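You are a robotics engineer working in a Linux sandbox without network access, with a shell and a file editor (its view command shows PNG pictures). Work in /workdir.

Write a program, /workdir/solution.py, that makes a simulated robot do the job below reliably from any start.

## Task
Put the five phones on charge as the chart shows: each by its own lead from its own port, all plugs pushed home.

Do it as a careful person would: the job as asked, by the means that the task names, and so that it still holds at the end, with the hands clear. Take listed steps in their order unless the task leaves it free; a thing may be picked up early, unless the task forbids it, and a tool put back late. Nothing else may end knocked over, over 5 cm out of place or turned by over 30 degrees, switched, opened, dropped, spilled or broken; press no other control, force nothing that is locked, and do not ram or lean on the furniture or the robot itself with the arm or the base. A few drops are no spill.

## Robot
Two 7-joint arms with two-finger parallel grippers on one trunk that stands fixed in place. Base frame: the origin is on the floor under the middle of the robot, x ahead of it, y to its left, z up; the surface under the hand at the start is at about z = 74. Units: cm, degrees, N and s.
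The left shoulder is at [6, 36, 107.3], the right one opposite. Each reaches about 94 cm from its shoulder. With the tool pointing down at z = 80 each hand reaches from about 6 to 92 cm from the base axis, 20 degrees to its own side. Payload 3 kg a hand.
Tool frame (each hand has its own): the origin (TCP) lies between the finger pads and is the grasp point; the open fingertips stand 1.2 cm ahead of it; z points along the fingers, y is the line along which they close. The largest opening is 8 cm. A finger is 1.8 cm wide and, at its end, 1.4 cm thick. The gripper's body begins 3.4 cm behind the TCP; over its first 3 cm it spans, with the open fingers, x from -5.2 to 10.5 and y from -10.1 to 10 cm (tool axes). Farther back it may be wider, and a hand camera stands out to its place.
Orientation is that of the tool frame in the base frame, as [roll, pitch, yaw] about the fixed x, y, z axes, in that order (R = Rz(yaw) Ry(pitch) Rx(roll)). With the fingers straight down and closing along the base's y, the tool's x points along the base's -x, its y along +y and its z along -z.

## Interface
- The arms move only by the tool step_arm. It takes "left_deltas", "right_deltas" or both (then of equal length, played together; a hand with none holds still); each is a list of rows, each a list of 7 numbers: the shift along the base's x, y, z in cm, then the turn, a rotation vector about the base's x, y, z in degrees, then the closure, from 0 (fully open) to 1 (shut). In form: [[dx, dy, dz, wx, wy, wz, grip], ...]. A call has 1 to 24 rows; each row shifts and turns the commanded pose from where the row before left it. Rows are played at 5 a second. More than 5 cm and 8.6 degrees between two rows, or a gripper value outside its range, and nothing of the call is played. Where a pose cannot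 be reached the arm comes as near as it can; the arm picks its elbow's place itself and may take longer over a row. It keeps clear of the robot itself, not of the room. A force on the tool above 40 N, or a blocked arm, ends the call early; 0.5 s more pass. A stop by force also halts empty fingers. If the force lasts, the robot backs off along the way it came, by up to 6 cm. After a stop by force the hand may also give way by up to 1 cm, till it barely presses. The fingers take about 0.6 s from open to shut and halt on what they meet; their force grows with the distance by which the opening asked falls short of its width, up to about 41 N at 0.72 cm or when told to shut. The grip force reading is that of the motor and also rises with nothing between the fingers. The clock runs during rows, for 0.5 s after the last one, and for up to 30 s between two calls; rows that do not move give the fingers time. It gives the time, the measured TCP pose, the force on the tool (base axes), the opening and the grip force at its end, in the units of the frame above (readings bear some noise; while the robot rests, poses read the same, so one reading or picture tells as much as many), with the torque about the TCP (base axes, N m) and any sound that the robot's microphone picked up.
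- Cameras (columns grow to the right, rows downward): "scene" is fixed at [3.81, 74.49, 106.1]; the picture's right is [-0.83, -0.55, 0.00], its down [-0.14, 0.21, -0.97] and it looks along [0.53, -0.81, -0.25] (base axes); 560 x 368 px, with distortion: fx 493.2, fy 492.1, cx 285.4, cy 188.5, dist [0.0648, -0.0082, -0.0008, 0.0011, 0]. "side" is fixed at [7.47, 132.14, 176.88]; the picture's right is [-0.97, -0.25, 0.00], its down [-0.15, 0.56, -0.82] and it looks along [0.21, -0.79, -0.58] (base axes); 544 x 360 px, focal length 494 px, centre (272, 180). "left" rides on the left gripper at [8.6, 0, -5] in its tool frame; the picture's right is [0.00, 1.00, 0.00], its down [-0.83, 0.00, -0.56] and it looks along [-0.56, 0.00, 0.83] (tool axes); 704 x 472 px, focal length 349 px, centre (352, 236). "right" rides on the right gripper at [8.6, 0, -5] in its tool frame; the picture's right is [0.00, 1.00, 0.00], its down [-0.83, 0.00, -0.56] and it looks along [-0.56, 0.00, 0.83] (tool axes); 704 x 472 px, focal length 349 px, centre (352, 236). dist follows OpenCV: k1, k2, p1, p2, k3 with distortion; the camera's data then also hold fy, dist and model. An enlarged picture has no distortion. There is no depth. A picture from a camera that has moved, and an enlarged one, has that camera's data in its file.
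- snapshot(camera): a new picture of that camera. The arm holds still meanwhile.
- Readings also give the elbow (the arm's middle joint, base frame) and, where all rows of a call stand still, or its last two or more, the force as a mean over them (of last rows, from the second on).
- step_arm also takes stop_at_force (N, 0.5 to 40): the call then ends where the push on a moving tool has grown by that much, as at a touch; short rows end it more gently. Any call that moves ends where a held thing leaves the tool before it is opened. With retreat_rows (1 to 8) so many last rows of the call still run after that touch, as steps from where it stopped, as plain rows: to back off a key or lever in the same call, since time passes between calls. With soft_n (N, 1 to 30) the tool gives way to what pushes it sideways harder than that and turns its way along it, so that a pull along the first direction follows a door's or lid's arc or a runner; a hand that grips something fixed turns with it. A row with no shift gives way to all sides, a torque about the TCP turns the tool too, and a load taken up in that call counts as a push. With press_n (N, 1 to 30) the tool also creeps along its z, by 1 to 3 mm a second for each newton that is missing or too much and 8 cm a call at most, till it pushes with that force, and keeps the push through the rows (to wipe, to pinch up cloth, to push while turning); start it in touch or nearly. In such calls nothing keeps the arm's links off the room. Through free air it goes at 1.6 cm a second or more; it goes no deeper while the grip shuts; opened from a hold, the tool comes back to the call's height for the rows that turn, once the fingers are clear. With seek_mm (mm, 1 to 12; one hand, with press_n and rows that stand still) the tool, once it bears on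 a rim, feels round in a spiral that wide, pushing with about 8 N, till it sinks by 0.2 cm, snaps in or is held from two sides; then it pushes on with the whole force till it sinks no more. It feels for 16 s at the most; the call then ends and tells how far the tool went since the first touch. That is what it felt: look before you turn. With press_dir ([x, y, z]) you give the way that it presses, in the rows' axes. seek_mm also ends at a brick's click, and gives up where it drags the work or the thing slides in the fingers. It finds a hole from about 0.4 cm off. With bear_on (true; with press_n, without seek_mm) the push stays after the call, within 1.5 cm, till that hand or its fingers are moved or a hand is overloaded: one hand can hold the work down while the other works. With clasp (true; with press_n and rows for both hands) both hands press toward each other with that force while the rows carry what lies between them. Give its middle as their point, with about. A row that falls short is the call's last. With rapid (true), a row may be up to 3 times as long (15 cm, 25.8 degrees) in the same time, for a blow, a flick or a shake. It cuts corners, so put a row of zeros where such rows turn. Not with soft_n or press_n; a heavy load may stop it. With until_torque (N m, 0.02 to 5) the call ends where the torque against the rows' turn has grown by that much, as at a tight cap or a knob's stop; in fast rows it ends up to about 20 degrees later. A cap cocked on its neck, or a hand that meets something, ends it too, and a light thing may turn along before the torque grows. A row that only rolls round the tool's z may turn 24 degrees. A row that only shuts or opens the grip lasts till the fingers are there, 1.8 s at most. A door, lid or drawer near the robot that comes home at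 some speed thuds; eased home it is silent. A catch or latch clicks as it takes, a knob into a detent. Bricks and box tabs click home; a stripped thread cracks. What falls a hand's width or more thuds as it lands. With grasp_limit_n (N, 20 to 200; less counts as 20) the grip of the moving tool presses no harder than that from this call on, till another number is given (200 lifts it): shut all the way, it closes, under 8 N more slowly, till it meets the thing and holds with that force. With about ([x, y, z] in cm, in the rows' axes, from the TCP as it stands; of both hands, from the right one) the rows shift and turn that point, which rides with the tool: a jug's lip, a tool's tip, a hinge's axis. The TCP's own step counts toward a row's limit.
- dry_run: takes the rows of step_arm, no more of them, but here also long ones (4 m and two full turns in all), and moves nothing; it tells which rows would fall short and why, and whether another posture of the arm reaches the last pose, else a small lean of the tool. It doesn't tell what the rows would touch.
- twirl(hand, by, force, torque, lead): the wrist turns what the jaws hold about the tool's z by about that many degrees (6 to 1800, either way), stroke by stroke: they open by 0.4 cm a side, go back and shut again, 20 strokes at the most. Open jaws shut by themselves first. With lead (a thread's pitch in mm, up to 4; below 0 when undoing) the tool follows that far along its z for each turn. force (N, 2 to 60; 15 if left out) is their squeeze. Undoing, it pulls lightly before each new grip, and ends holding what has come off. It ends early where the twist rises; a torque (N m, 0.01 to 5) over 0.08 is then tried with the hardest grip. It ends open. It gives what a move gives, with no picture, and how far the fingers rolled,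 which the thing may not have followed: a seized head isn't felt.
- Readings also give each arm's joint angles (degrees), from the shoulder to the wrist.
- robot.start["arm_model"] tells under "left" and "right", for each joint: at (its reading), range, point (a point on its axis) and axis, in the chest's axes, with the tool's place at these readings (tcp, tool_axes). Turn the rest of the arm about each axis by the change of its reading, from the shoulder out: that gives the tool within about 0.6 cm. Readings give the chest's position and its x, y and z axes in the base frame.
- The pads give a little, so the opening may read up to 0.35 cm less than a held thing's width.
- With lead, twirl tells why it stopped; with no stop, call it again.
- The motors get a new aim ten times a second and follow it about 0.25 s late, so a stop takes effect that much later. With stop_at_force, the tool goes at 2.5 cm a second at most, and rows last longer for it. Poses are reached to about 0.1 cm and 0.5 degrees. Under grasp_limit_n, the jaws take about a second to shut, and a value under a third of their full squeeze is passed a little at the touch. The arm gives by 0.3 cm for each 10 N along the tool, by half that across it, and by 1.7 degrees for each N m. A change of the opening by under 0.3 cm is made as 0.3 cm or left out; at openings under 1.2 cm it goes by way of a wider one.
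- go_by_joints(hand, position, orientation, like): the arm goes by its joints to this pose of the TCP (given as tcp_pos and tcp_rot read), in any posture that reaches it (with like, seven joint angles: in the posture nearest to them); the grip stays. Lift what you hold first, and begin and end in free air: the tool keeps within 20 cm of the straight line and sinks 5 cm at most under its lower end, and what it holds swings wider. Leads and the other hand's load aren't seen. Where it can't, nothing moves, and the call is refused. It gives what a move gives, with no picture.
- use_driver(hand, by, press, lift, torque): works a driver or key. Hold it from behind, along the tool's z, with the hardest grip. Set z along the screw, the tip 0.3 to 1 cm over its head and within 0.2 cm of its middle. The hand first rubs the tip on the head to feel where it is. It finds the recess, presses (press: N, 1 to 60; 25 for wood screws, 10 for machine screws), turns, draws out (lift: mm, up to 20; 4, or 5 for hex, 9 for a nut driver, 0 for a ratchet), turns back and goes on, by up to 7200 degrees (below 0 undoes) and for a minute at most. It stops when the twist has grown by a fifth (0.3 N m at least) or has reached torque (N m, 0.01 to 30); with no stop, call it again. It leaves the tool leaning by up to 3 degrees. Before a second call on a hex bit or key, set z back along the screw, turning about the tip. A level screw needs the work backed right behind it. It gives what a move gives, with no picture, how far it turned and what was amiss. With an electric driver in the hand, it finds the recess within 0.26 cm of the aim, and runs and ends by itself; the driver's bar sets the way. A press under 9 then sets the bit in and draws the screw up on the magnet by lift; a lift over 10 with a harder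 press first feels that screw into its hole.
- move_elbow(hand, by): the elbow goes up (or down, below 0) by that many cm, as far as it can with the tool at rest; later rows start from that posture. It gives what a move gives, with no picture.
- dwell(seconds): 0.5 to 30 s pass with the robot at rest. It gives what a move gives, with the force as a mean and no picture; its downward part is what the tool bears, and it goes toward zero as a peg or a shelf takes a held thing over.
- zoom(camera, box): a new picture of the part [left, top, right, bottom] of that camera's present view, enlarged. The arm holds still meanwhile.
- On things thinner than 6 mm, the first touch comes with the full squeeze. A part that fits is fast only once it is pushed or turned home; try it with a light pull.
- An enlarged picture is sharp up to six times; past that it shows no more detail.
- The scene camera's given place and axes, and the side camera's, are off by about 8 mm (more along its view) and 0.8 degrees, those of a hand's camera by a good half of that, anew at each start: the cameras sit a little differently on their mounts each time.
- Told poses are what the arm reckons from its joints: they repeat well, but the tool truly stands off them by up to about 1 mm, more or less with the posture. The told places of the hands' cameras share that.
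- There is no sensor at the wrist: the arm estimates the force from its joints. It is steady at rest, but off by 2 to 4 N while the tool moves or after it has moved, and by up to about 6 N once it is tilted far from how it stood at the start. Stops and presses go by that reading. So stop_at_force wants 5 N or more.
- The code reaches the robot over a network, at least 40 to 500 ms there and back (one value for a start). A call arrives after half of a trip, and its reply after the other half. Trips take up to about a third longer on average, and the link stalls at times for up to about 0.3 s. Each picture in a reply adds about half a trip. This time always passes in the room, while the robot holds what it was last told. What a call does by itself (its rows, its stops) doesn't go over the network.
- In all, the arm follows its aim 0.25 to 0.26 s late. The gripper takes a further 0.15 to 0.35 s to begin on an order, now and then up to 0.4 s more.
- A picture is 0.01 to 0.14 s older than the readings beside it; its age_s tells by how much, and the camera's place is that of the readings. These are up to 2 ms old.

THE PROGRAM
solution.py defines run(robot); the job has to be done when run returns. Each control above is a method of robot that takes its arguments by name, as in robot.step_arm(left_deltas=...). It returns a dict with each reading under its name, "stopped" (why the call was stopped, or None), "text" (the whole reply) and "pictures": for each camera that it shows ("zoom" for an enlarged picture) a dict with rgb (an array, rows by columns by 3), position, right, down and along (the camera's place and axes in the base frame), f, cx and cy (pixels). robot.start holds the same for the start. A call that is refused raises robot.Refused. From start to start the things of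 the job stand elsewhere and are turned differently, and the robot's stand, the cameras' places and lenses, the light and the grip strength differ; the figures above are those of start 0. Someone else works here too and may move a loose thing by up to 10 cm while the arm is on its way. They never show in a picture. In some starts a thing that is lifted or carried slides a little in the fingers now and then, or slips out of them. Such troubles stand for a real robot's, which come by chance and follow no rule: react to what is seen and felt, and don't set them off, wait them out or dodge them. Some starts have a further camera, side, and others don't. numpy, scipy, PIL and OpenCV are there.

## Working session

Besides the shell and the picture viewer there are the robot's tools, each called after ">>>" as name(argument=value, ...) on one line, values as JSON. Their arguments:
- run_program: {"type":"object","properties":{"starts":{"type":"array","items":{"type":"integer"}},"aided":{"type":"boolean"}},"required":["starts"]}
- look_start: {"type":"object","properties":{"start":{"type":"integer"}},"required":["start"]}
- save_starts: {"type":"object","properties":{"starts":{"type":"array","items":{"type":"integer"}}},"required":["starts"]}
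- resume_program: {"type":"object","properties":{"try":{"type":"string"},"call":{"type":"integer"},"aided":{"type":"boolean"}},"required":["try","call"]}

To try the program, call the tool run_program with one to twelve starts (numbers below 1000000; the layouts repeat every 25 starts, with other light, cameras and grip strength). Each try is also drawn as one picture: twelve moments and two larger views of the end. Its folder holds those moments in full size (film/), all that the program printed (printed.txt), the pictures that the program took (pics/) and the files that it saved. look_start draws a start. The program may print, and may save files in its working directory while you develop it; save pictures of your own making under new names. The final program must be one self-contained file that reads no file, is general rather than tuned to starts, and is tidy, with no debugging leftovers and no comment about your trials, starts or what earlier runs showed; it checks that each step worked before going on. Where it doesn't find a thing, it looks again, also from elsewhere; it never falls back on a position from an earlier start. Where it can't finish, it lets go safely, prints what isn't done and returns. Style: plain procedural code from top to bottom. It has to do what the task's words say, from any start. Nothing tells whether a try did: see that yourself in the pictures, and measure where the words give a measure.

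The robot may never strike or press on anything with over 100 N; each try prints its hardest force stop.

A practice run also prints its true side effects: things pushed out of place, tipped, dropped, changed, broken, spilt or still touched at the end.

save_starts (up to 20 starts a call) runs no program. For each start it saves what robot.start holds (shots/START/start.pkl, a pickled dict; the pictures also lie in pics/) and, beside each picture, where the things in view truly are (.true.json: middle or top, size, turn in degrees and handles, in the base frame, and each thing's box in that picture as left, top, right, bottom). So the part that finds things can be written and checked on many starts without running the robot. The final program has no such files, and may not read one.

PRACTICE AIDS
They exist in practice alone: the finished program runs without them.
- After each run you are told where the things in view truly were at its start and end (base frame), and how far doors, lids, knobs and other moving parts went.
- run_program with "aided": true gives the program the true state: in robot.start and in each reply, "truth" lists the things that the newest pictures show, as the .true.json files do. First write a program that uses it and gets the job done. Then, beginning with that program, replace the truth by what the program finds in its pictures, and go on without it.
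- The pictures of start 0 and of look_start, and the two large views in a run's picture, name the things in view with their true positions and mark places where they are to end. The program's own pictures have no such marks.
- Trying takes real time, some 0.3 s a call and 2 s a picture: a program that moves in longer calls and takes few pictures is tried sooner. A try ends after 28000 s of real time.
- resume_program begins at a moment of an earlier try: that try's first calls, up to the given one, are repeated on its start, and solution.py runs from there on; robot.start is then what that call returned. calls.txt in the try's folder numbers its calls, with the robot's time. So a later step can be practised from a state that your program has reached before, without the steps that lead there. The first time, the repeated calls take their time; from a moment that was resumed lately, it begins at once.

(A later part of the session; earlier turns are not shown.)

```bash
cd /workdir && cat runs/053_start13989/calls.txt | tr '\n' ';'; ls runs/053_start13989/pics; python3 - <<'EOF'
import glob,numpy as np,cv2
from PIL import Image
fs=sorted(glob.glob('/workdir/runs/053_start13989/pics/*.png'))
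fs=[f for f in fs if 'zoom' not in f][-6:]
ims=[]
for f in fs:
    im=np.array(Image.open(f).convert('RGB')); cv2.putText(im,f.split('/')[-1],(5,20),0,0.7,(255,0,0),2); ims.append(im)
Image.fromarray(np.vstack([np.hstack(ims[k:k+2]) for k in (0,2,4)])).save('/workdir/view/a.png')
EOF
cat tv.py | head -30
```

```text
1 1.5 s go_by_joints;2 3.5 s go_by_joints;3 3.9 s snapshot;4 4.5 s snapshot;5 7.7 s go_by_joints;6 8.0 s zoom;7 8.5 s zoom;8 10.6 s go_by_joints;9 10.9 s zoom;10 11.4 s zoom;11 13.0 s go_by_joints;12 14.4 s go_by_joints;13 14.7 s snapshot;14 15.2 s snapshot;15 18.6 s go_by_joints;16 21.4 s go_by_joints;17 21.7 s snapshot;18 22.2 s snapshot;19 23.8 s step_arm;20 27.4 s go_by_joints;21 30.5 s go_by_joints;22 30.8 s snapshot;23 32.7 s go_by_joints;24 33.0 s snapshot;25 35.1 s go_by_joints;26 35.4 s snapshot;27 37.2 s go_by_joints;28 37.6 s snapshot;29 40.3 s go_by_joints;30 40.7 s snapshot;31 43.7 s go_by_joints;32 44.1 s snapshot;000_left.json
000_left.png
000_right.json
000_right.png
000_scene.json
000_scene.png
000_side.json
000_side.png
003_left.json
003_left.png
004_right.json
004_right.png
007_zoom.json
007_zoom.png
008_zoom.json
008_zoom.png
010_zoom.json
010_zoom.png
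011_zoom.json
011_zoom.png
015_left.json
015_left.png
016_right.json
016_right.png
020_left.json
020_left.png
021_right.json
021_right.png
027_left.json
027_left.png
029_left.json
029_left.png
031_left.json
031_left.png
034_left.json
034_left.png
036_left.json
036_left.png
039_left.json
039_left.png
import sys,json,glob,re,numpy as np,cv2
from PIL import Image
import solution as S
def load(f):
    p=json.load(open(f.replace('.png','.json')))
    return dict(rgb=np.array(Image.open(f).convert('RGB')),**{k:np.array(p[k],float) for k in('position','right','down','along')},f=p.get('f') or p.get('fx'),cx=p['cx'],cy=p['cy'])
d,front,mid=sys.argv[1],float(sys.argv[2]),float(sys.argv[3]); lo,hi=int(sys.argv[4]),int(sys.argv[5])
ims=[]
for f in sorted(glob.glob(d+'/pics/*_left.png')):
    n=int(f.split('/')[-1][:3]); g=f.replace('%03d_left'%n,'%03d_right'%(n+1))
    if not(lo<=n<=hi) or not glob.glob(g): continue
    pts=S.grid_points(np.arange(front+3,front-36,-0.13),np.arange(mid+48,mid-48,-0.13),74.4)
    a,b=(np.nan_to_num(S.sample(p['rgb'],S.project(p,pts))) for p in(load(f),load(g)))
    im=np.ascontiguousarray(np.where((pts[...,1:2]>mid),a,b).astype(np.uint8))
    cv2.putText(im,str(n),(5,25),0,0.8,(255,0,0),2); ims.append(im)
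while len(ims)%2: ims.append(ims[0]*0)
Image.fromarray(np.vstack([np.hstack(ims[k:k+2]) for k in range(0,len(ims),2)])).save('view/a.png')
```

View /workdir/view/a.png

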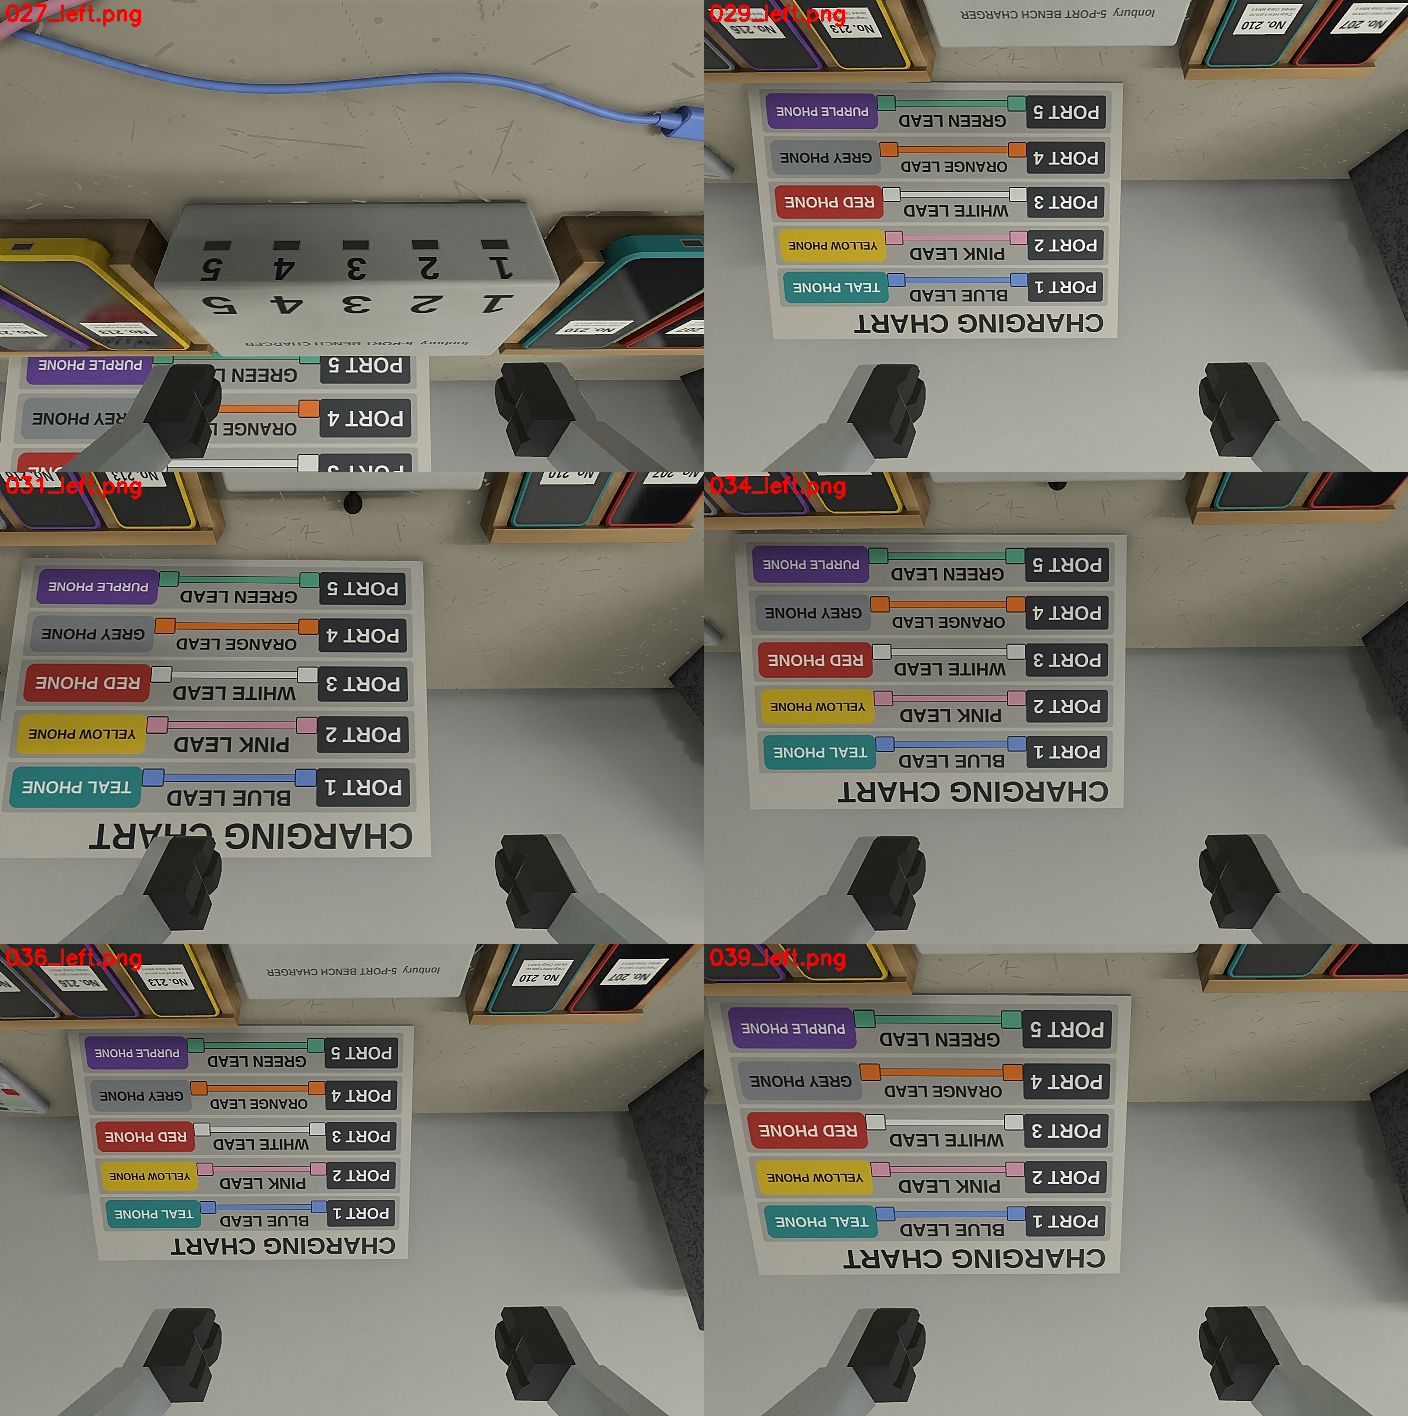

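```bash
cd /workdir && cat > ch1.py <<'EOF'
import sys,json,glob,numpy as np,cv2
from PIL import Image
import solution as S
def load(f):
    p=json.load(open(f.replace('.png','.json')))
    return dict(rgb=np.array(Image.open(f).convert('RGB')),**{k:np.array(p[k],float) for k in('position','right','down','along')},f=p.get('f') or p.get('fx'),cx=p['cx'],cy=p['cy'])
if __name__=='__main__':
    d='runs/053_start13989/pics/'
    table=S.table_colour(load(d+'015_left.png'),61.5-24,61.5-6); print(table)
    ims=[]
    for n in (29,31,34,36):
        pic=dict(load(d+'%03d_left.png'%n),table=table)
        tone=S.tones(pic['rgb'],table)
        print(n,S.port_boxes(tone) is not None,S.read_chart(pic))
        light = cv2.GaussianBlur(tone[..., 0], (0, 0), 0.8)
        paper = cv2.morphologyEx(light, cv2.MORPH_CLOSE, np.ones((45, 45), np.uint8))
        dark = (light < paper - 0.6) & (np.hypot(tone[..., 1], tone[..., 2]) < 0.45)
        ims.append(dark.astype(np.uint8)*255)
    Image.fromarray(np.vstack([np.hstack(ims[:2]),np.hstack(ims[2:])])).save('view/a.png')
EOF
python3 ch1.py
```

```text
[149.8169  144.53125 126.75391]
29 False None
31 False None
34 False None
36 False None
```

View /workdir/view/a.png

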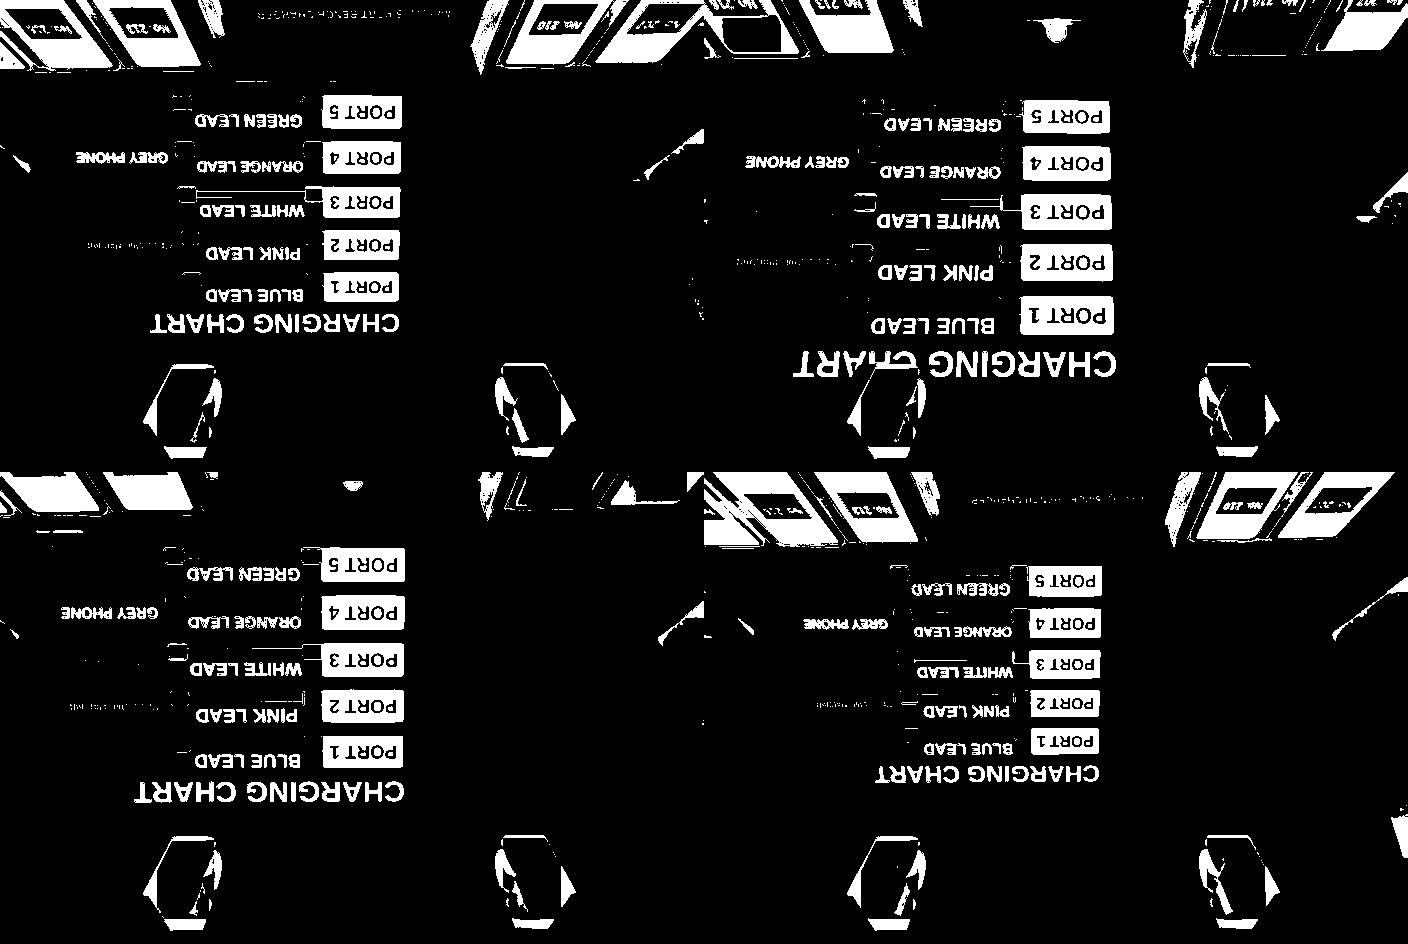

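```bash
cd /workdir && cat > ch2.py <<'EOF'
import glob,json,pickle,numpy as np
from ch1 import load
import solution as S
out=[];seen=set()
for d in sorted(glob.glob('runs/*')):
    st=d.split('start')[1]
    fs=[f for f in sorted(glob.glob(d+'/pics/0[0-6]*.png')) if f.endswith(('_left.png','_right.png')) and '/000_' not in f]
    over={}
    for f in fs:
        try: p=json.load(open(f.replace('.png','.json')))
        except Exception: continue
        h=f.split('_')[-1][:-4]
        z,al=p['position'][2],p['along']
        if abs(z-110)<0.6 and abs(al[0]-0.156)<0.03 and h not in over: over[h]=f
        if al[0]>0.75 and z>102 and h in over and (st,round(al[0],1),round(z)) not in seen:
            seen.add((st,round(al[0],1),round(z)))
            o=load(over[h]); front=o['position'][0]+15
            out.append((f,S.table_colour(o,front-24,front-6)))
pickle.dump(out,open('charts.pkl','wb')); print(len(out),len({f.split('start')[1].split('/')[0] for f,_ in out}))
EOF
python3 ch2.py; ls shots | wc -l
cat > ch3.py <<'EOF'
import pickle,sys,numpy as np,cv2,collections
from ch1 import load
import solution as S
from multiprocessing import Pool
TRUE=[('blue','teal'),('pink','yellow'),('white','red'),('orange','grey'),('green','purple')]
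def mods(rgb,table,rng):
    f=rgb.astype(np.float32); c=lambda a:np.clip(a,0,255).astype(np.uint8)
    yield 'plain',rgb,table
    yield 'sharp',c(f+1.2*(f-cv2.GaussianBlur(f,(0,0),1.2))),table
    yield 'blur',c(cv2.GaussianBlur(f,(0,0),1.3)),table
    yield 'noise',c(f+rng.normal(0,7,f.shape)),table
    yield 'dark',c(0.55*f+rng.normal(0,2,f.shape)),0.55*table
    yield 'bright',c(1.35*f),np.minimum(1.35*table,255)
def one(a):
    f,table=a; pic=load(f); rng=np.random.default_rng(0); r=[]
    for n,rgb,t in mods(pic['rgb'],table,rng):
        pic2=dict(pic,rgb=rgb,table=t); c=S.read_chart(pic2)
        r.append((n,'ok' if c==TRUE else 'WRONG' if c else 'nobox' if S.port_boxes(S.tones(rgb,t)) is None else 'nocolour',f))
    return r
if __name__=='__main__':
    cv2.setNumThreads(1)
    R=sum(Pool(2).map(one,pickle.load(open('charts.pkl','rb'))),[])
    print(sorted(collections.Counter((a,b) for a,b,_ in R).items()))
    for a,b,f in R:
        if b=='WRONG' or (a=='plain' and b!='ok'): print(a,b,f)
    pickle.dump(R,open('chres.pkl','wb'))
EOF
time python3 ch3.py
```

```text
165 149
25
[(('blur', 'nobox'), 10), (('blur', 'nocolour'), 72), (('blur', 'ok'), 83), (('bright', 'nobox'), 14), (('bright', 'nocolour'), 33), (('bright', 'ok'), 118), (('dark', 'nobox'), 9), (('dark', 'nocolour'), 4), (('dark', 'ok'), 152), (('noise', 'nobox'), 6), (('noise', 'nocolour'), 3), (('noise', 'ok'), 156), (('plain', 'nobox'), 10), (('plain', 'nocolour'), 3), (('plain', 'ok'), 152), (('sharp', 'nobox'), 56), (('sharp', 'nocolour'), 2), (('sharp', 'ok'), 107)]
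plain nocolour runs/012_start59/pics/022_left.png
plain nocolour runs/026_start3811/pics/038_left.png
plain nobox runs/028_start5919/pics/028_right.png
plain nobox runs/042_start11113/pics/029_left.png
plain nocolour runs/045_start12317/pics/028_right.png
plain nobox runs/052_start13615/pics/028_right.png
plain nobox runs/052_start13696/pics/029_right.png
plain nobox runs/052_start13696/pics/032_right.png
plain nobox runs/053_start13989/pics/029_left.png
plain nobox runs/053_start13989/pics/031_left.png
plain nobox runs/053_start13989/pics/034_left.png
plain nobox runs/053_start13989/pics/036_left.png
plain nobox runs/053_start13989/pics/039_left.png
real	0m16.335s
user	0m30.976s
sys	0m0.733s
```

```bash
cd /workdir && python3 - <<'EOF'
from ed import sub, subfn
p='src/c_fixed.py'
subfn(p,'port_boxes','''
def port_boxes(tone, blur, contrast):
    """The chart's five dark port labels, top row first, as (middle, half of the long side) in pixels; or None."""
    tone = cv2.GaussianBlur(tone, (0, 0), blur)
    paper = cv2.morphologyEx(tone[..., 0], cv2.MORPH_CLOSE, np.ones((45, 45), np.uint8))
    dark = ((tone[..., 0] < paper - contrast) & (np.hypot(tone[..., 1], tone[..., 2]) < 0.45)).astype(np.uint8)
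    dark = cv2.morphologyEx(dark, cv2.MORPH_OPEN, np.ones((3, 3), np.uint8))
    boxes = []
    for outline in cv2.findContours(dark, cv2.RETR_LIST, cv2.CHAIN_APPROX_SIMPLE)[0]:
        middle, (a, b), angle = cv2.minAreaRect(outline)
        if a < b:
            a, b, angle = b, a, angle + 90
        axis = heading(angle)[:2] * np.sign(heading(angle)[0])
        if 40 < a < 160 and 1.8 < a / max(b, 1) < 3.6 and axis[0] > 0.9 and cv2.contourArea(outline) > 0.8 * a * b:
            boxes.append((np.array(middle), axis * a / 2))
    for middle, half in boxes:
        column = [box for box in boxes if abs(box[0][0] - middle[0]) < 1.2 * half[0]
                  and abs(box[0][1] - middle[1]) < 3.2 * half[0]]
        column.sort(key=lambda box: -box[0][1])
        if len(column) == 4:
            last, half = 2 * column[3][0] - column[2][0], column[3][1]
            even = np.ptp(np.diff([box[0][1] for box in column])) < 0.3 * half[0]
            if even and np.mean(sample(dark, last + np.outer(np.linspace(-0.9, 0.9, 40), half)) > 0.5) > 0.4:
                column.append((last, half))
        if len(column) == 5:
            return column
    return None


def row_tints(tone, boxes, start, end):
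    """For each row of the chart, the tints of its pixels from start to end half label widths along it."""
    along, across = (part.reshape(-1, 1) for part in np.meshgrid(np.linspace(start, end, 90), np.linspace(-0.4, 0.4, 25)))
    return np.array([sample(tone[..., 1:], middle - along * half + across * [-half[1], half[0]])
                     for middle, half in boxes])


def name_colours(tints, palette, plain):
    """The name for each of five rows, by the hue of its most colourful pixels; None unless the match is clear."""
    names = [name for name in palette if name != plain]
    strength = np.nan_to_num(np.linalg.norm(tints, axis=2))
    seen = np.array([np.nan_to_num(row)[own >= np.percentile(own, 90)].mean(0) for row, own in zip(tints, strength)])
    strength = np.linalg.norm(seen, axis=1)
    rows = np.argsort(strength)
    hues = [bearing(np.subtract(palette[name], palette[plain])[1:]) for name in names]
    off = np.abs(wrap(np.subtract.outer([bearing(seen[row]) for row in rows[1:]], hues)))
    _, chosen = linear_sum_assignment(off ** 2)
    if DBG is not None: DBG.append((plain, strength[rows], off[range(4), chosen][np.argsort(chosen)]))
    if strength[rows[0]] > 0.6 * strength[rows[1]] or off[range(4), chosen].max() > 30:
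        return None
    return [([plain] + [names[k] for k in chosen])[rank] for rank in np.argsort(rows)]
DBG = None
''')
subfn(p,'read_chart','''
def read_chart(pic):
    """(lead, phone) for ports 1 to 5, from the colours drawn in each row of the chart; or None."""
    tone = tones(pic["rgb"], pic["table"])
    for blur, contrast in product((0.8, 1.3, 0.4), (0.6, 0.8, 0.45)):
        boxes = port_boxes(tone, blur, contrast)
        if boxes is not None:
            leads, phones = (row_tints(cv2.blur(tone, (3, 3)), boxes, *span) for span in ((1.1, 4.0), (4.5, 6.5)))
            paper = np.median(leads, axis=(0, 1))
            columns = name_colours(leads - paper, LEAD_TONES, "white"), name_colours(phones - paper, PHONE_TONES, "grey")
            if all(columns):
                return list(zip(*columns))
    return None
''')
EOF
python3 build.py final
sed -i "s/'nobox' if S.port_boxes(S.tones(rgb,t)) is None else 'nocolour'/'nobox' if not S.DBG else 'nocolour'/; s/pic2=dict(pic,rgb=rgb,table=t);/S.DBG=[]; pic2=dict(pic,rgb=rgb,table=t);/" ch3.py
time python3 ch3.py
cat > ch4.py <<'EOF'
import pickle,numpy as np,collections
from ch1 import load
import solution as S
from ch3 import mods
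np.set_printoptions(precision=2,suppress=True,linewidth=200)
D=collections.defaultdict(list)
for f,table in pickle.load(open('charts.pkl','rb')):
    pic=load(f)
    for n,rgb,t in mods(pic['rgb'],table,np.random.default_rng(0)):
        S.DBG=[]; S.read_chart(dict(pic,rgb=rgb,table=t))
        for p,s,o in S.DBG[:2]: D[n,p].append(np.r_[s[0]/s[1],s[1],o])
for k,v in sorted(D.items()):
    v=np.array(v); print(k,np.median(v,0),np.percentile(v,97,axis=0),v.max(0))
EOF
python3 ch4.py
```

```text
1515 lines
[(('blur', 'nocolour'), 105), (('blur', 'ok'), 60), (('bright', 'WRONG'), 1), (('bright', 'nocolour'), 101), (('bright', 'ok'), 63), (('dark', 'WRONG'), 1), (('dark', 'nocolour'), 89), (('dark', 'ok'), 75), (('noise', 'nocolour'), 85), (('noise', 'ok'), 80), (('plain', 'WRONG'), 1), (('plain', 'nocolour'), 89), (('plain', 'ok'), 75), (('sharp', 'WRONG'), 1), (('sharp', 'nocolour'), 89), (('sharp', 'ok'), 75)]
plain nocolour runs/012_start59/pics/022_left.png
plain nocolour runs/012_start59/pics/024_left.png
plain nocolour runs/018_start1412/pics/022_right.png
plain nocolour runs/018_start1515/pics/021_right.png
plain nocolour runs/018_start1616/pics/022_right.png
plain nocolour runs/018_start1721/pics/022_right.png
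plain nocolour runs/018_start2024/pics/022_left.png
plain nocolour runs/018_start2114/pics/021_left.png
plain nocolour runs/024_start2403/pics/027_left.png
sharp WRONG runs/024_start2504/pics/028_left.png
plain nocolour runs/024_start2606/pics/027_left.png
plain nocolour runs/024_start2707/pics/029_right.png
plain nocolour runs/024_start3018/pics/028_left.png
plain nocolour runs/024_start3120/pics/028_left.png
plain nocolour runs/026_start3608/pics/028_left.png
plain nocolour runs/026_start3709/pics/029_left.png
plain nocolour runs/026_start3811/pics/038_left.png
plain nocolour runs/026_start3811/pics/040_left.png
plain nocolour runs/027_start3912/pics/029_right.png
plain nocolour runs/027_start4014/pics/029_left.png
plain nocolour runs/027_start4116/pics/027_right.png
plain nocolour runs/027_start4221/pics/029_right.png
plain nocolour runs/027_start4515/pics/028_right.png
plain nocolour runs/028_start5115/pics/029_right.png
plain nocolour runs/028_start5506/pics/027_left.png
plain nocolour runs/028_start5607/pics/028_right.png
plain nocolour runs/028_start6024/pics/028_left.png
plain nocolour runs/028_start6105/pics/027_left.png
plain nocolour runs/030_start6203/pics/029_left.png
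plain nocolour runs/030_start6308/pics/029_left.png
plain nocolour runs/030_start6409/pics/027_left.png
plain nocolour runs/030_start6611/pics/033_left.png
plain nocolour runs/030_start6712/pics/027_right.png
plain nocolour runs/030_start6814/pics/029_left.png
plain nocolour runs/030_start6916/pics/029_right.png
plain nocolour runs/030_start7018/pics/028_left.png
plain nocolour runs/030_start7120/pics/032_left.png
plain nocolour runs/030_start7221/pics/033_right.png
plain nocolour runs/031_start7805/pics/028_left.png
plain nocolour runs/031_start7906/pics/029_left.png
plain nocolour runs/031_start8215/pics/028_right.png
plain nocolour runs/040_start8806/pics/027_left.png
plain nocolour runs/040_start8915/pics/028_right.png
plain nocolour runs/040_start9121/pics/029_right.png
plain nocolour runs/040_start9324/pics/028_left.png
plain nocolour runs/040_start9418/pics/028_left.png
plain nocolour runs/040_start9511/pics/028_left.png
plain nocolour runs/040_start9716/pics/029_right.png
plain nocolour runs/041_start10103/pics/027_left.png
plain nocolour runs/041_start10305/pics/027_left.png
plain nocolour runs/041_start10406/pics/029_left.png
plain nocolour runs/041_start10608/pics/028_left.png
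plain nocolour runs/041_start10709/pics/038_left.png
plain nocolour runs/041_start10911/pics/029_left.png
plain nocolour runs/042_start11012/pics/028_right.png
plain nocolour runs/042_start11214/pics/027_left.png
plain nocolour runs/042_start11315/pics/029_right.png
plain nocolour runs/042_start11416/pics/028_right.png
plain nocolour runs/042_start11618/pics/028_left.png
plain nocolour runs/042_start11820/pics/037_left.png
plain nocolour runs/042_start11921/pics/027_right.png
plain nocolour runs/045_start12215/pics/028_right.png
plain nocolour runs/045_start12421/pics/028_right.png
plain nocolour runs/045_start12503/pics/028_left.png
plain nocolour runs/045_start12818/pics/032_left.png
plain nocolour runs/045_start12924/pics/028_left.png
plain nocolour runs/045_start13107/pics/028_right.png
plain nocolour runs/045_start13221/pics/028_right.png
plain nocolour runs/045_start13315/pics/028_right.png
plain nocolour runs/046_start13418/pics/029_left.png
plain nocolour runs/052_start13553/pics/028_left.png
plain nocolour runs/052_start13615/pics/028_right.png
plain nocolour runs/052_start13615/pics/030_right.png
plain nocolour runs/052_start13668/pics/028_left.png
plain nocolour runs/052_start13696/pics/029_right.png
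plain nocolour runs/052_start13696/pics/032_right.png
plain nocolour runs/052_start13696/pics/034_right.png
plain nocolour runs/052_start13705/pics/029_left.png
plain nocolour runs/052_start13737/pics/029_right.png
plain nocolour runs/052_start13759/pics/029_left.png
plain nocolour runs/053_start13856/pics/028_left.png
plain nocolour runs/053_start13908/pics/028_left.png
plain nocolour runs/053_start13936/pics/032_left.png
plain nocolour runs/053_start13989/pics/029_left.png
plain nocolour runs/053_start13989/pics/031_left.png
plain nocolour runs/053_start13989/pics/034_left.png
plain nocolour runs/053_start13989/pics/036_left.png
plain nocolour runs/053_start13989/pics/039_left.png
plain nocolour runs/053_start14016/pics/037_right.png
plain nocolour runs/053_start14070/pics/028_left.png
plain WRONG runs/053_start14097/pics/027_right.png
dark WRONG runs/053_start14097/pics/027_right.png
bright WRONG runs/053_start14097/pics/027_right.png
('blur', 'grey') [ 0.55  0.68  3.37  3.55  1.5  58.31] [  0.93   1.05  27.97 121.43  22.26  85.24] [  0.99   1.08  28.52 122.02  28.73  97.14]
('blur', 'white') [ 0.12  0.29  1.78  4.43  0.82 54.14] [  0.47   0.31 112.4  112.23  63.99  56.53] [  0.84   0.57 113.17 115.74  68.6  131.58]
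('bright', 'grey') [ 0.68  0.73 26.11  3.69  2.04 84.22] [ 0.95  1.08 32.33  4.43  4.31 85.6 ] [  0.99   1.13  35.09 117.83  18.57  88.47]
('bright', 'white') [ 0.28  0.23  1.64 14.23  2.51  1.62] [  0.96   0.36  15.8  109.14  11.47  51.38] [  1.     0.62 167.02 117.63  99.6  130.38]
('dark', 'grey') [ 0.67  0.7  24.97  3.67  1.18 83.99] [ 0.97  1.04 28.93  4.11  1.78 85.01] [  0.99   1.08  29.49 121.68  22.3   85.74]
('dark', 'white') [0.07 0.3  1.18 5.04 0.74 1.52] [0.51 0.34 2.25 8.31 2.25 2.5 ] [  0.86   0.37 109.12  37.3    3.81  58.74]
('noise', 'grey') [0.68 0.76 4.04 3.52 1.59 8.05] [ 0.98  1.11 29.93  4.06  2.32 86.33] [  1.     1.15  30.7  121.22  21.65  86.92]
('noise', 'white') [0.13 0.31 1.19 4.96 1.42 1.66] [0.67 0.35 2.42 8.98 3.27 2.59] [  0.93   0.41 108.87  38.56   4.62  60.01]
('plain', 'grey') [ 0.69  0.71 25.74  3.72  1.35 84.24] [ 0.97  1.07 29.39  4.39  2.15 85.13] [  1.     1.11  30.91 121.62  22.49  85.71]
('plain', 'white') [0.1  0.31 1.35 5.19 0.87 1.61] [0.58 0.36 2.27 8.57 2.58 2.61] [  0.87   0.61 108.55  37.52   4.06  57.87]
('sharp', 'grey') [0.66 0.82 3.2  3.52 1.13 3.62] [ 0.99  1.14 29.62  4.47  2.02 87.68] [ 1.    1.19 30.47  5.27  2.48 89.86]
('sharp', 'white') [0.34 0.33 1.11 5.4  2.04 1.89] [ 0.9   0.69  4.39 62.   20.62  4.29] [  0.98   0.72  59.49  64.29  22.56 131.1 ]
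real	1m25.252s
user	2m46.181s
sys	0m0.627s
```

```bash
cd /workdir && python3 - <<'EOF'
from ed import sub, subfn
p='src/c_fixed.py'
s=open(p).read()
i=s.index('def row_tints'); 
s=s[:i]+'''def row_colours(tone, boxes, palette, plain, span):
    """Which colour of the palette each row of the chart shows within span, in half label widths; None if unclear."""
    names, shares = list(palette), np.zeros((5, 5))
    along, across = np.meshgrid(np.linspace(*span, 90), np.linspace(-0.4, 0.4, 25))
    for row, (middle, half) in enumerate(boxes):
        band = sample(tone, middle - along[..., None] * half + across[..., None] * [-half[1], half[0]])
        shares[row] = [0.0 if name == plain else np.mean(ramp(hue_share(band, palette[name]), 0.3, 0.6))
                       for name in names]
    rows, chosen = linear_sum_assignment(-shares)
    clear = shares[rows, chosen] > 0.015 + 1.5 * np.sort(shares, axis=0)[-2, chosen]
    if DBG is not None: DBG.append((plain, shares[rows, chosen], np.sort(shares, axis=0)[-2, chosen]))
    return [names[k] for k in chosen] if clear.sum() == 4 else None
DBG = None


def read_chart(pic):
    """(lead, phone) for ports 1 to 5, from the colours drawn in each row of the chart; or None."""
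    tone = tones(pic["rgb"], pic["table"])
    for blur, contrast in product((0.8, 1.3, 0.4), (0.6, 0.8, 0.45)):
        boxes = port_boxes(tone, blur, contrast)
        leads = boxes and row_colours(tone, boxes, LEAD_TONES, "white", (1.05, 3.9))
        phones = leads and row_colours(tone, boxes, PHONE_TONES, "grey", (5.0, 6.5))
        if phones:
            return list(zip(leads, phones))
    return None
'''
open(p,'w').write(s)
EOF
python3 build.py final
time python3 ch3.py
sed -i 's/np.r_\[s\[0\]\/s\[1\],s\[1\],o\]/np.r_[s,o]/; s/print(k,np.median(v,0),np.percentile(v,97,axis=0),v.max(0))/print(k,np.median(v[:,:5],0),np.percentile(v[:,:5],3,axis=0),np.percentile(v[:,5:],97,axis=0))/; s/precision=2/precision=3/' ch4.py; python3 ch4.py
```

```text
1504 lines
[(('blur', 'nocolour'), 11), (('blur', 'ok'), 154), (('bright', 'nocolour'), 5), (('bright', 'ok'), 160), (('dark', 'nocolour'), 1), (('dark', 'ok'), 164), (('noise', 'nocolour'), 1), (('noise', 'ok'), 164), (('plain', 'nocolour'), 1), (('plain', 'ok'), 164), (('sharp', 'ok'), 165)]
plain nocolour runs/012_start59/pics/022_left.png
('blur', 'grey') [0.762 0.938 0.703 0.    0.836] [0.627 0.837 0.594 0.    0.691] [0. 0. 0. 0. 0.]
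('blur', 'white') [0.263 0.233 0.    0.209 0.23 ] [0. 0. 0. 0. 0.] [0.279 0.264 0.238 0.246 0.233]
('bright', 'grey') [0.77  0.94  0.748 0.    0.821] [0.638 0.827 0.604 0.    0.638] [0.001 0.    0.013 0.    0.   ]
('bright', 'white') [0.255 0.169 0.    0.234 0.247] [0. 0. 0. 0. 0.] [0.219 0.08  0.017 0.029 0.   ]
('dark', 'grey') [0.761 0.934 0.732 0.    0.809] [0.644 0.815 0.572 0.    0.663] [0.004 0.    0.017 0.    0.004]
('dark', 'white') [0.252 0.236 0.    0.23  0.245] [0.236 0.211 0.    0.197 0.218] [0.005 0.01  0.    0.006 0.006]
('noise', 'grey') [0.762 0.933 0.734 0.    0.796] [0.642 0.817 0.574 0.    0.652] [0.013 0.003 0.02  0.    0.016]
('noise', 'white') [0.253 0.23  0.    0.23  0.246] [0.237 0.211 0.    0.2   0.223] [0.017 0.021 0.    0.011 0.017]
('plain', 'grey') [0.763 0.935 0.734 0.    0.814] [0.641 0.818 0.545 0.    0.651] [0.    0.    0.011 0.    0.   ]
('plain', 'white') [0.254 0.239 0.    0.233 0.249] [0.239 0.212 0.    0.197 0.22 ] [0.003 0.001 0.    0.012 0.   ]
('sharp', 'grey') [0.787 0.869 0.767 0.    0.815] [0.652 0.399 0.466 0.    0.671] [0.002 0.001 0.032 0.    0.002]
('sharp', 'white') [0.248 0.23  0.    0.231 0.239] [0.229 0.123 0.    0.195 0.199] [0.031 0.01  0.    0.025 0.004]
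real	0m13.571s
user	0m26.474s
sys	0m0.145s
```

```bash
cd /workdir && cat > ch5.py <<'EOF'
import pickle,numpy as np,cv2
from PIL import Image
from ch1 import load
import solution as S
from ch3 import mods
np.set_printoptions(precision=2,suppress=True,linewidth=200)
T=dict(pickle.load(open('charts.pkl','rb'))); ims=[]
for a,b,f in pickle.load(open('chres.pkl','rb')):
    if b!='ok' and a in('plain','blur','bright'):
        pic=load(f); rgb,t=[(r,t) for n,r,t in mods(pic['rgb'],T[f],np.random.default_rng(0)) if n==a][0]
        S.DBG=[]; S.read_chart(dict(pic,rgb=rgb,table=t)); print(a,f[5:],t.round(),S.DBG[0][1:],len(S.DBG))
        im=rgb.copy()
        for m,h in S.port_boxes(S.tones(rgb,t),0.8,0.6) or []: cv2.line(im,tuple((m-6.5*h).astype(int)),tuple(m.astype(int)),(255,0,0),1)
        cv2.putText(im,a+f.split('start')[1],(5,400),0,0.9,(255,0,0),2); ims.append(cv2.resize(im,(440,295),interpolation=cv2.INTER_AREA))
ims=ims[:9]
Image.fromarray(np.vstack([np.hstack(ims[k:k+3]) for k in (0,3,6)])).save('view/a.png')
EOF
python3 ch5.py
```

```text
plain 012_start59/pics/022_left.png [205. 184. 156.] (array([0.26, 0.  , 0.  , 0.22, 0.25]), array([0.03, 0.  , 0.  , 0.  , 0.  ])) 8
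blur 012_start59/pics/022_left.png [205. 184. 156.] (array([0.  , 0.26, 0.  , 0.  , 0.21]), array([0.  , 0.23, 0.  , 0.  , 0.  ])) 7
bright 012_start59/pics/022_left.png [255. 249. 211.] (array([0.  , 0.07, 0.01, 0.  , 0.  ]), array([0.  , 0.06, 0.  , 0.  , 0.  ])) 3
blur 018_start1721/pics/022_right.png [166. 153. 130.] (array([0.  , 0.27, 0.  , 0.24, 0.  ]), array([0.  , 0.26, 0.  , 0.24, 0.  ])) 5
bright 018_start1923/pics/022_left.png [255. 255. 255.] (array([0.  , 0.11, 0.  , 0.06, 0.  ]), array([0.  , 0.09, 0.  , 0.05, 0.  ])) 6
blur 024_start2913/pics/028_left.png [159. 146. 121.] (array([0.3 , 0.  , 0.23, 0.  , 0.22]), array([0.26, 0.  , 0.  , 0.  , 0.  ])) 4
blur 024_start2913/pics/030_left.png [159. 146. 121.] (array([0.28, 0.  , 0.25, 0.  , 0.  ]), array([0.27, 0.  , 0.24, 0.  , 0.  ])) 2
blur 024_start2913/pics/033_left.png [159. 146. 121.] (array([0.3 , 0.  , 0.24, 0.  , 0.22]), array([0.27, 0.  , 0.  , 0.  , 0.  ])) 4
blur 026_start3811/pics/038_left.png [180. 168. 144.] (array([0.  , 0.  , 0.21, 0.  , 0.25]), array([0.  , 0.  , 0.  , 0.  , 0.24])) 4
bright 026_start3811/pics/038_left.png [242. 227. 195.] (array([0.  , 0.  , 0.  , 0.2 , 0.25]), array([0., 0., 0., 0., 0.])) 6
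blur 028_start5713/pics/028_left.png [139. 133. 113.] (array([0.3 , 0.  , 0.24, 0.  , 0.23]), array([0.27, 0.  , 0.  , 0.  , 0.  ])) 3
bright 030_start6611/pics/033_left.png [249. 230. 192.] (array([0.26, 0.02, 0.  , 0.  , 0.  ]), array([0.04, 0.01, 0.  , 0.  , 0.  ])) 6
blur 030_start7120/pics/032_left.png [190. 179. 154.] (array([0.  , 0.27, 0.  , 0.25, 0.  ]), array([0.  , 0.26, 0.  , 0.22, 0.  ])) 6
blur 042_start11113/pics/029_left.png [149. 136. 118.] (array([0.3 , 0.  , 0.27, 0.  , 0.  ]), array([0.27, 0.  , 0.24, 0.  , 0.  ])) 5
blur 042_start11113/pics/031_left.png [149. 136. 118.] (array([0.  , 0.27, 0.25, 0.  , 0.  ]), array([0.  , 0.26, 0.  , 0.  , 0.  ])) 1
blur 045_start12317/pics/028_right.png [190. 175. 147.] (array([0.26, 0.  , 0.  , 0.19, 0.24]), array([0.01, 0.  , 0.  , 0.  , 0.  ])) 8
bright 045_start12317/pics/028_right.png [255. 236. 198.] (array([0.29, 0.  , 0.01, 0.  , 0.18]), array([0.09, 0.  , 0.  , 0.  , 0.  ])) 6
```

View /workdir/view/a.png

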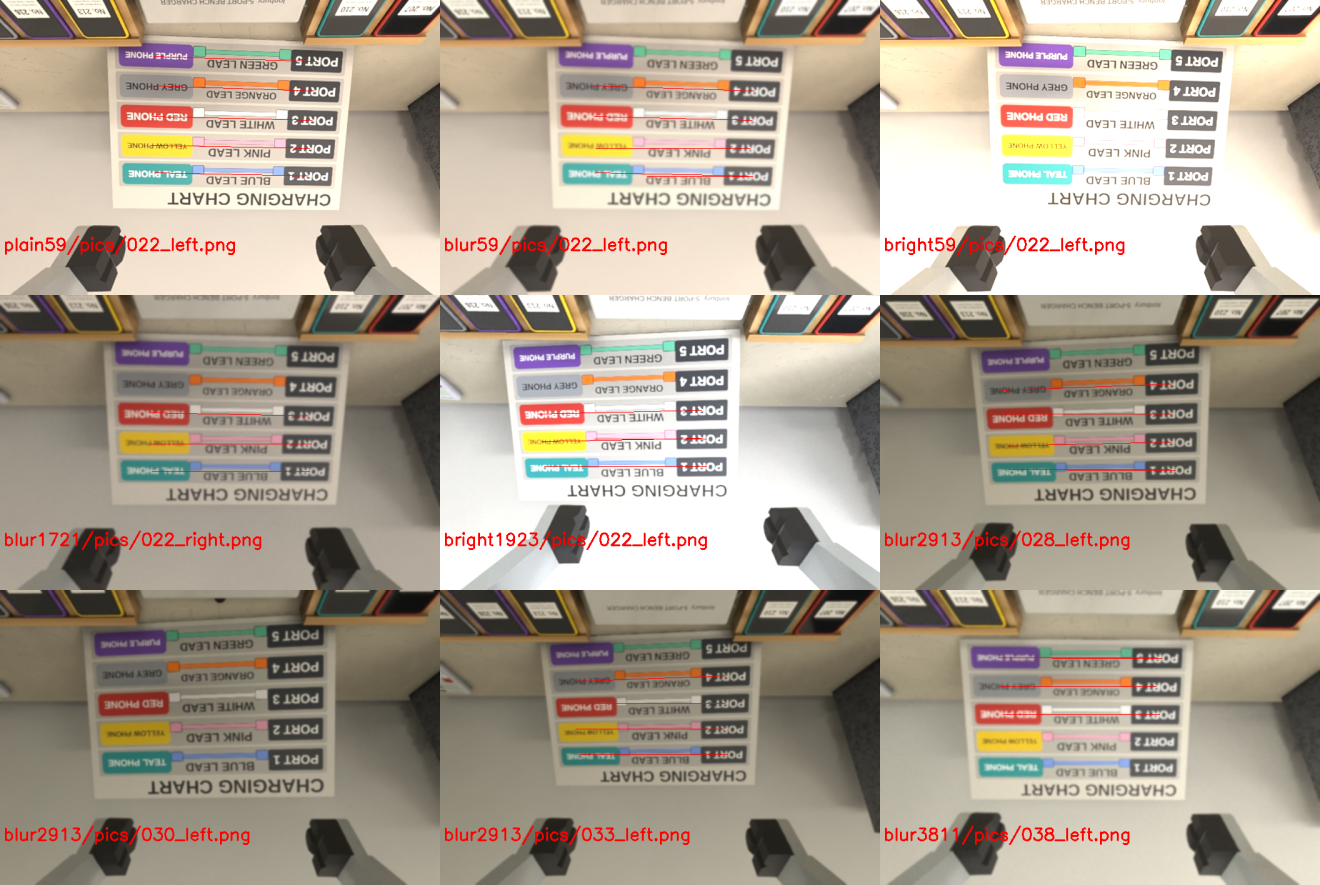

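```bash
cd /workdir && python3 - <<'EOF'
from ed import sub, subfn
p='src/c_fixed.py'
sub(p,'''        if 40 < a < 160 and 1.8 < a / max(b, 1) < 3.6 and axis[0] > 0.9 and cv2.contourArea(outline) > 0.8 * a * b:
''','''        solid = -cv2.contourArea(outline, oriented=True) > 0.8 * a * b
        if solid and 40 < a < 160 and 1.8 < a / max(b, 1) < 3.6 and axis[0] > 0.9:
''')
s=open(p).read()
i=s.index('def row_colours'); 
s=s[:i]+'''def row_colours(boxes, shares, plain, span):
    """Which colour each row of the chart shows within span, in half label widths from its label; None if unclear.
    The row with none of the other colours has the plain one."""
    names = list(shares)
    along, across = (part[..., None] for part in np.meshgrid(np.linspace(*span, 90), np.linspace(-0.4, 0.4, 25)))
    bands = np.array([middle - along * half + across * [-half[1], half[0]] for middle, half in boxes])
    amounts = np.array([ramp(np.nan_to_num(sample(shares[name], bands)), 0.3, 0.6).mean((1, 2)) * (name != plain)
                        for name in names]).T
    rows, chosen = linear_sum_assignment(-amounts)
    clear = amounts[rows, chosen] > 0.015 + 1.5 * np.sort(amounts, axis=0)[-2, chosen]
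    return [names[k] for k in chosen] if clear.sum() == 4 else None


def read_chart(pic):
    """(lead, phone) for ports 1 to 5, from the colours drawn in each row of the chart; or None."""
    tone = tones(pic["rgb"], pic["table"])
    lead_colours = lead_shares(pic["rgb"], pic["table"])
    phone_colours = {name: hue_share(tone, wanted) for name, wanted in PHONE_TONES.items()}
    for blur, contrast in product((0.8, 1.3, 0.4), (0.6, 0.8, 0.45)):
        boxes = port_boxes(tone, blur, contrast)
        leads = boxes and row_colours(boxes, lead_colours, "white", (1.05, 3.9))
        phones = leads and row_colours(boxes, phone_colours, "grey", (5.0, 6.5))
        if phones:
            return list(zip(leads, phones))
    return None
'''
open(p,'w').write(s)
# lead_shares now serves the chart as well: keep it with the other colour helpers
import re
d=open('src/d_leads.py').read()
m=re.search(r'^def lead_shares\(.*?\n\n\n',d,re.S|re.M); fn=m.group(0)
open('src/d_leads.py','w').write(d.replace(fn,''))
sub('src/a_head.py','def table_colour(',fn+'def table_colour(')
subfn('src/e_survey.py','survey_charger','''
def look_for_ports(job, hand, middle):
    """Places of the charger's five ports as one hand's camera finds them, or None."""
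    for back, aside in ((5, 0), (7, 2), (4, -2)):
        pic, = look_from(job, {hand: pose_at([job.front - back, middle + aside, TABLE + 12], 0, 20)})
        rough = find_ports(pic, job.front, middle)
        if rough is not None:
            exact = [sight(pic, place, "flat", 0.4) for place in rough]
            misses = [place - guess for place, guess in zip(exact, rough) if place is not None]
            return rough + (np.median(misses, axis=0) if len(misses) > 2 else 0)
    return None


def look_for_chart(job, hand, middle):
    """What one hand's camera reads off the chart, or None."""
    for back, z, pitch in ((10, 32, 33), (0, 36, 18), (6, 34, 30), (14, 33, 36), (8, 29, 38)):
        pic, = look_from(job, {hand: camera_over([job.front - back, middle, TABLE + z], pitch)})
        chart = read_chart(pic)
        if chart:
            return chart
    return None


def survey_charger(job):
    """Finds the ports in the widest gap between the phones and reads the chart behind them, if need be with either
    hand's camera; True if both were found."""
    ys = np.sort([place[1] for place in job.phones.values()])
    gap = np.argmax(np.diff(ys))
    middle = (ys[gap] + ys[gap + 1]) / 2
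    for hand in HANDS if middle > 0 else HANDS[::-1]:
        other = HANDS[hand == "left"]
        pose = hand_pose(job, other)
        move(job, other, raised(pose, max(pose[2], TABLE + 20)))
        park(job, other)
        if job.ports is None:
            job.ports = look_for_ports(job, hand, middle)
        job.chart = job.chart or look_for_chart(job, hand, middle)
        if job.ports is not None and job.chart:
            return True
    return False
''')
EOF
python3 build.py final; awk 'length>120' solution.py
sed -i "s/'nobox' if not S.DBG else 'nocolour'/'none'/" ch3.py; python3 ch3.py
python3 seats.py runs/053_start14070 runs/053_start13856
```

```text
1522 lines
[(('blur', 'none'), 4), (('blur', 'ok'), 161), (('bright', 'ok'), 165), (('dark', 'none'), 1), (('dark', 'ok'), 164), (('noise', 'ok'), 165), (('plain', 'ok'), 165), (('sharp', 'ok'), 165)]
```

View /workdir/view/a.png

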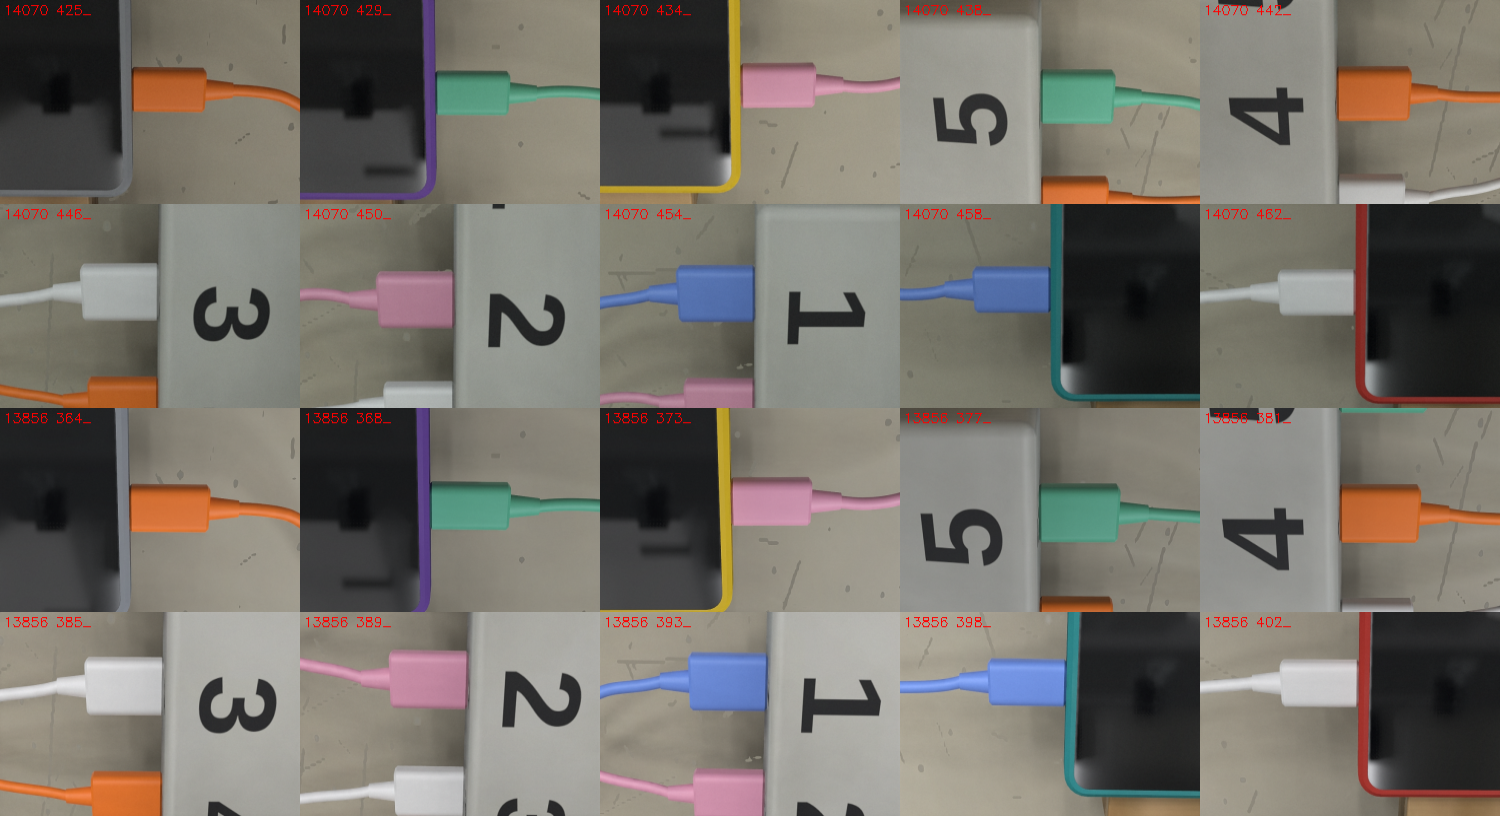

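```bash
cd /workdir && cat > exp12.py <<'EOF'
_lp,_lc=look_for_ports,look_for_chart
FIRST=[]
def look_for_ports(job,hand,middle):
    r=_lp(job,hand,middle); print('ports',hand,None if r is None else r[[0,4],:2].ravel())
    FIRST.append(hand); return None if hand==FIRST[0] else r
def look_for_chart(job,hand,middle):
    r=_lc(job,hand,middle); print('chart',hand,r)
    return None if hand==FIRST[0] else r
def _go(robot):
    job=new_job(robot); print(survey(job)); print(len(overview(job).plugs))
EOF
python3 build.py dev exp12.py
```

```text
1636 lines
```

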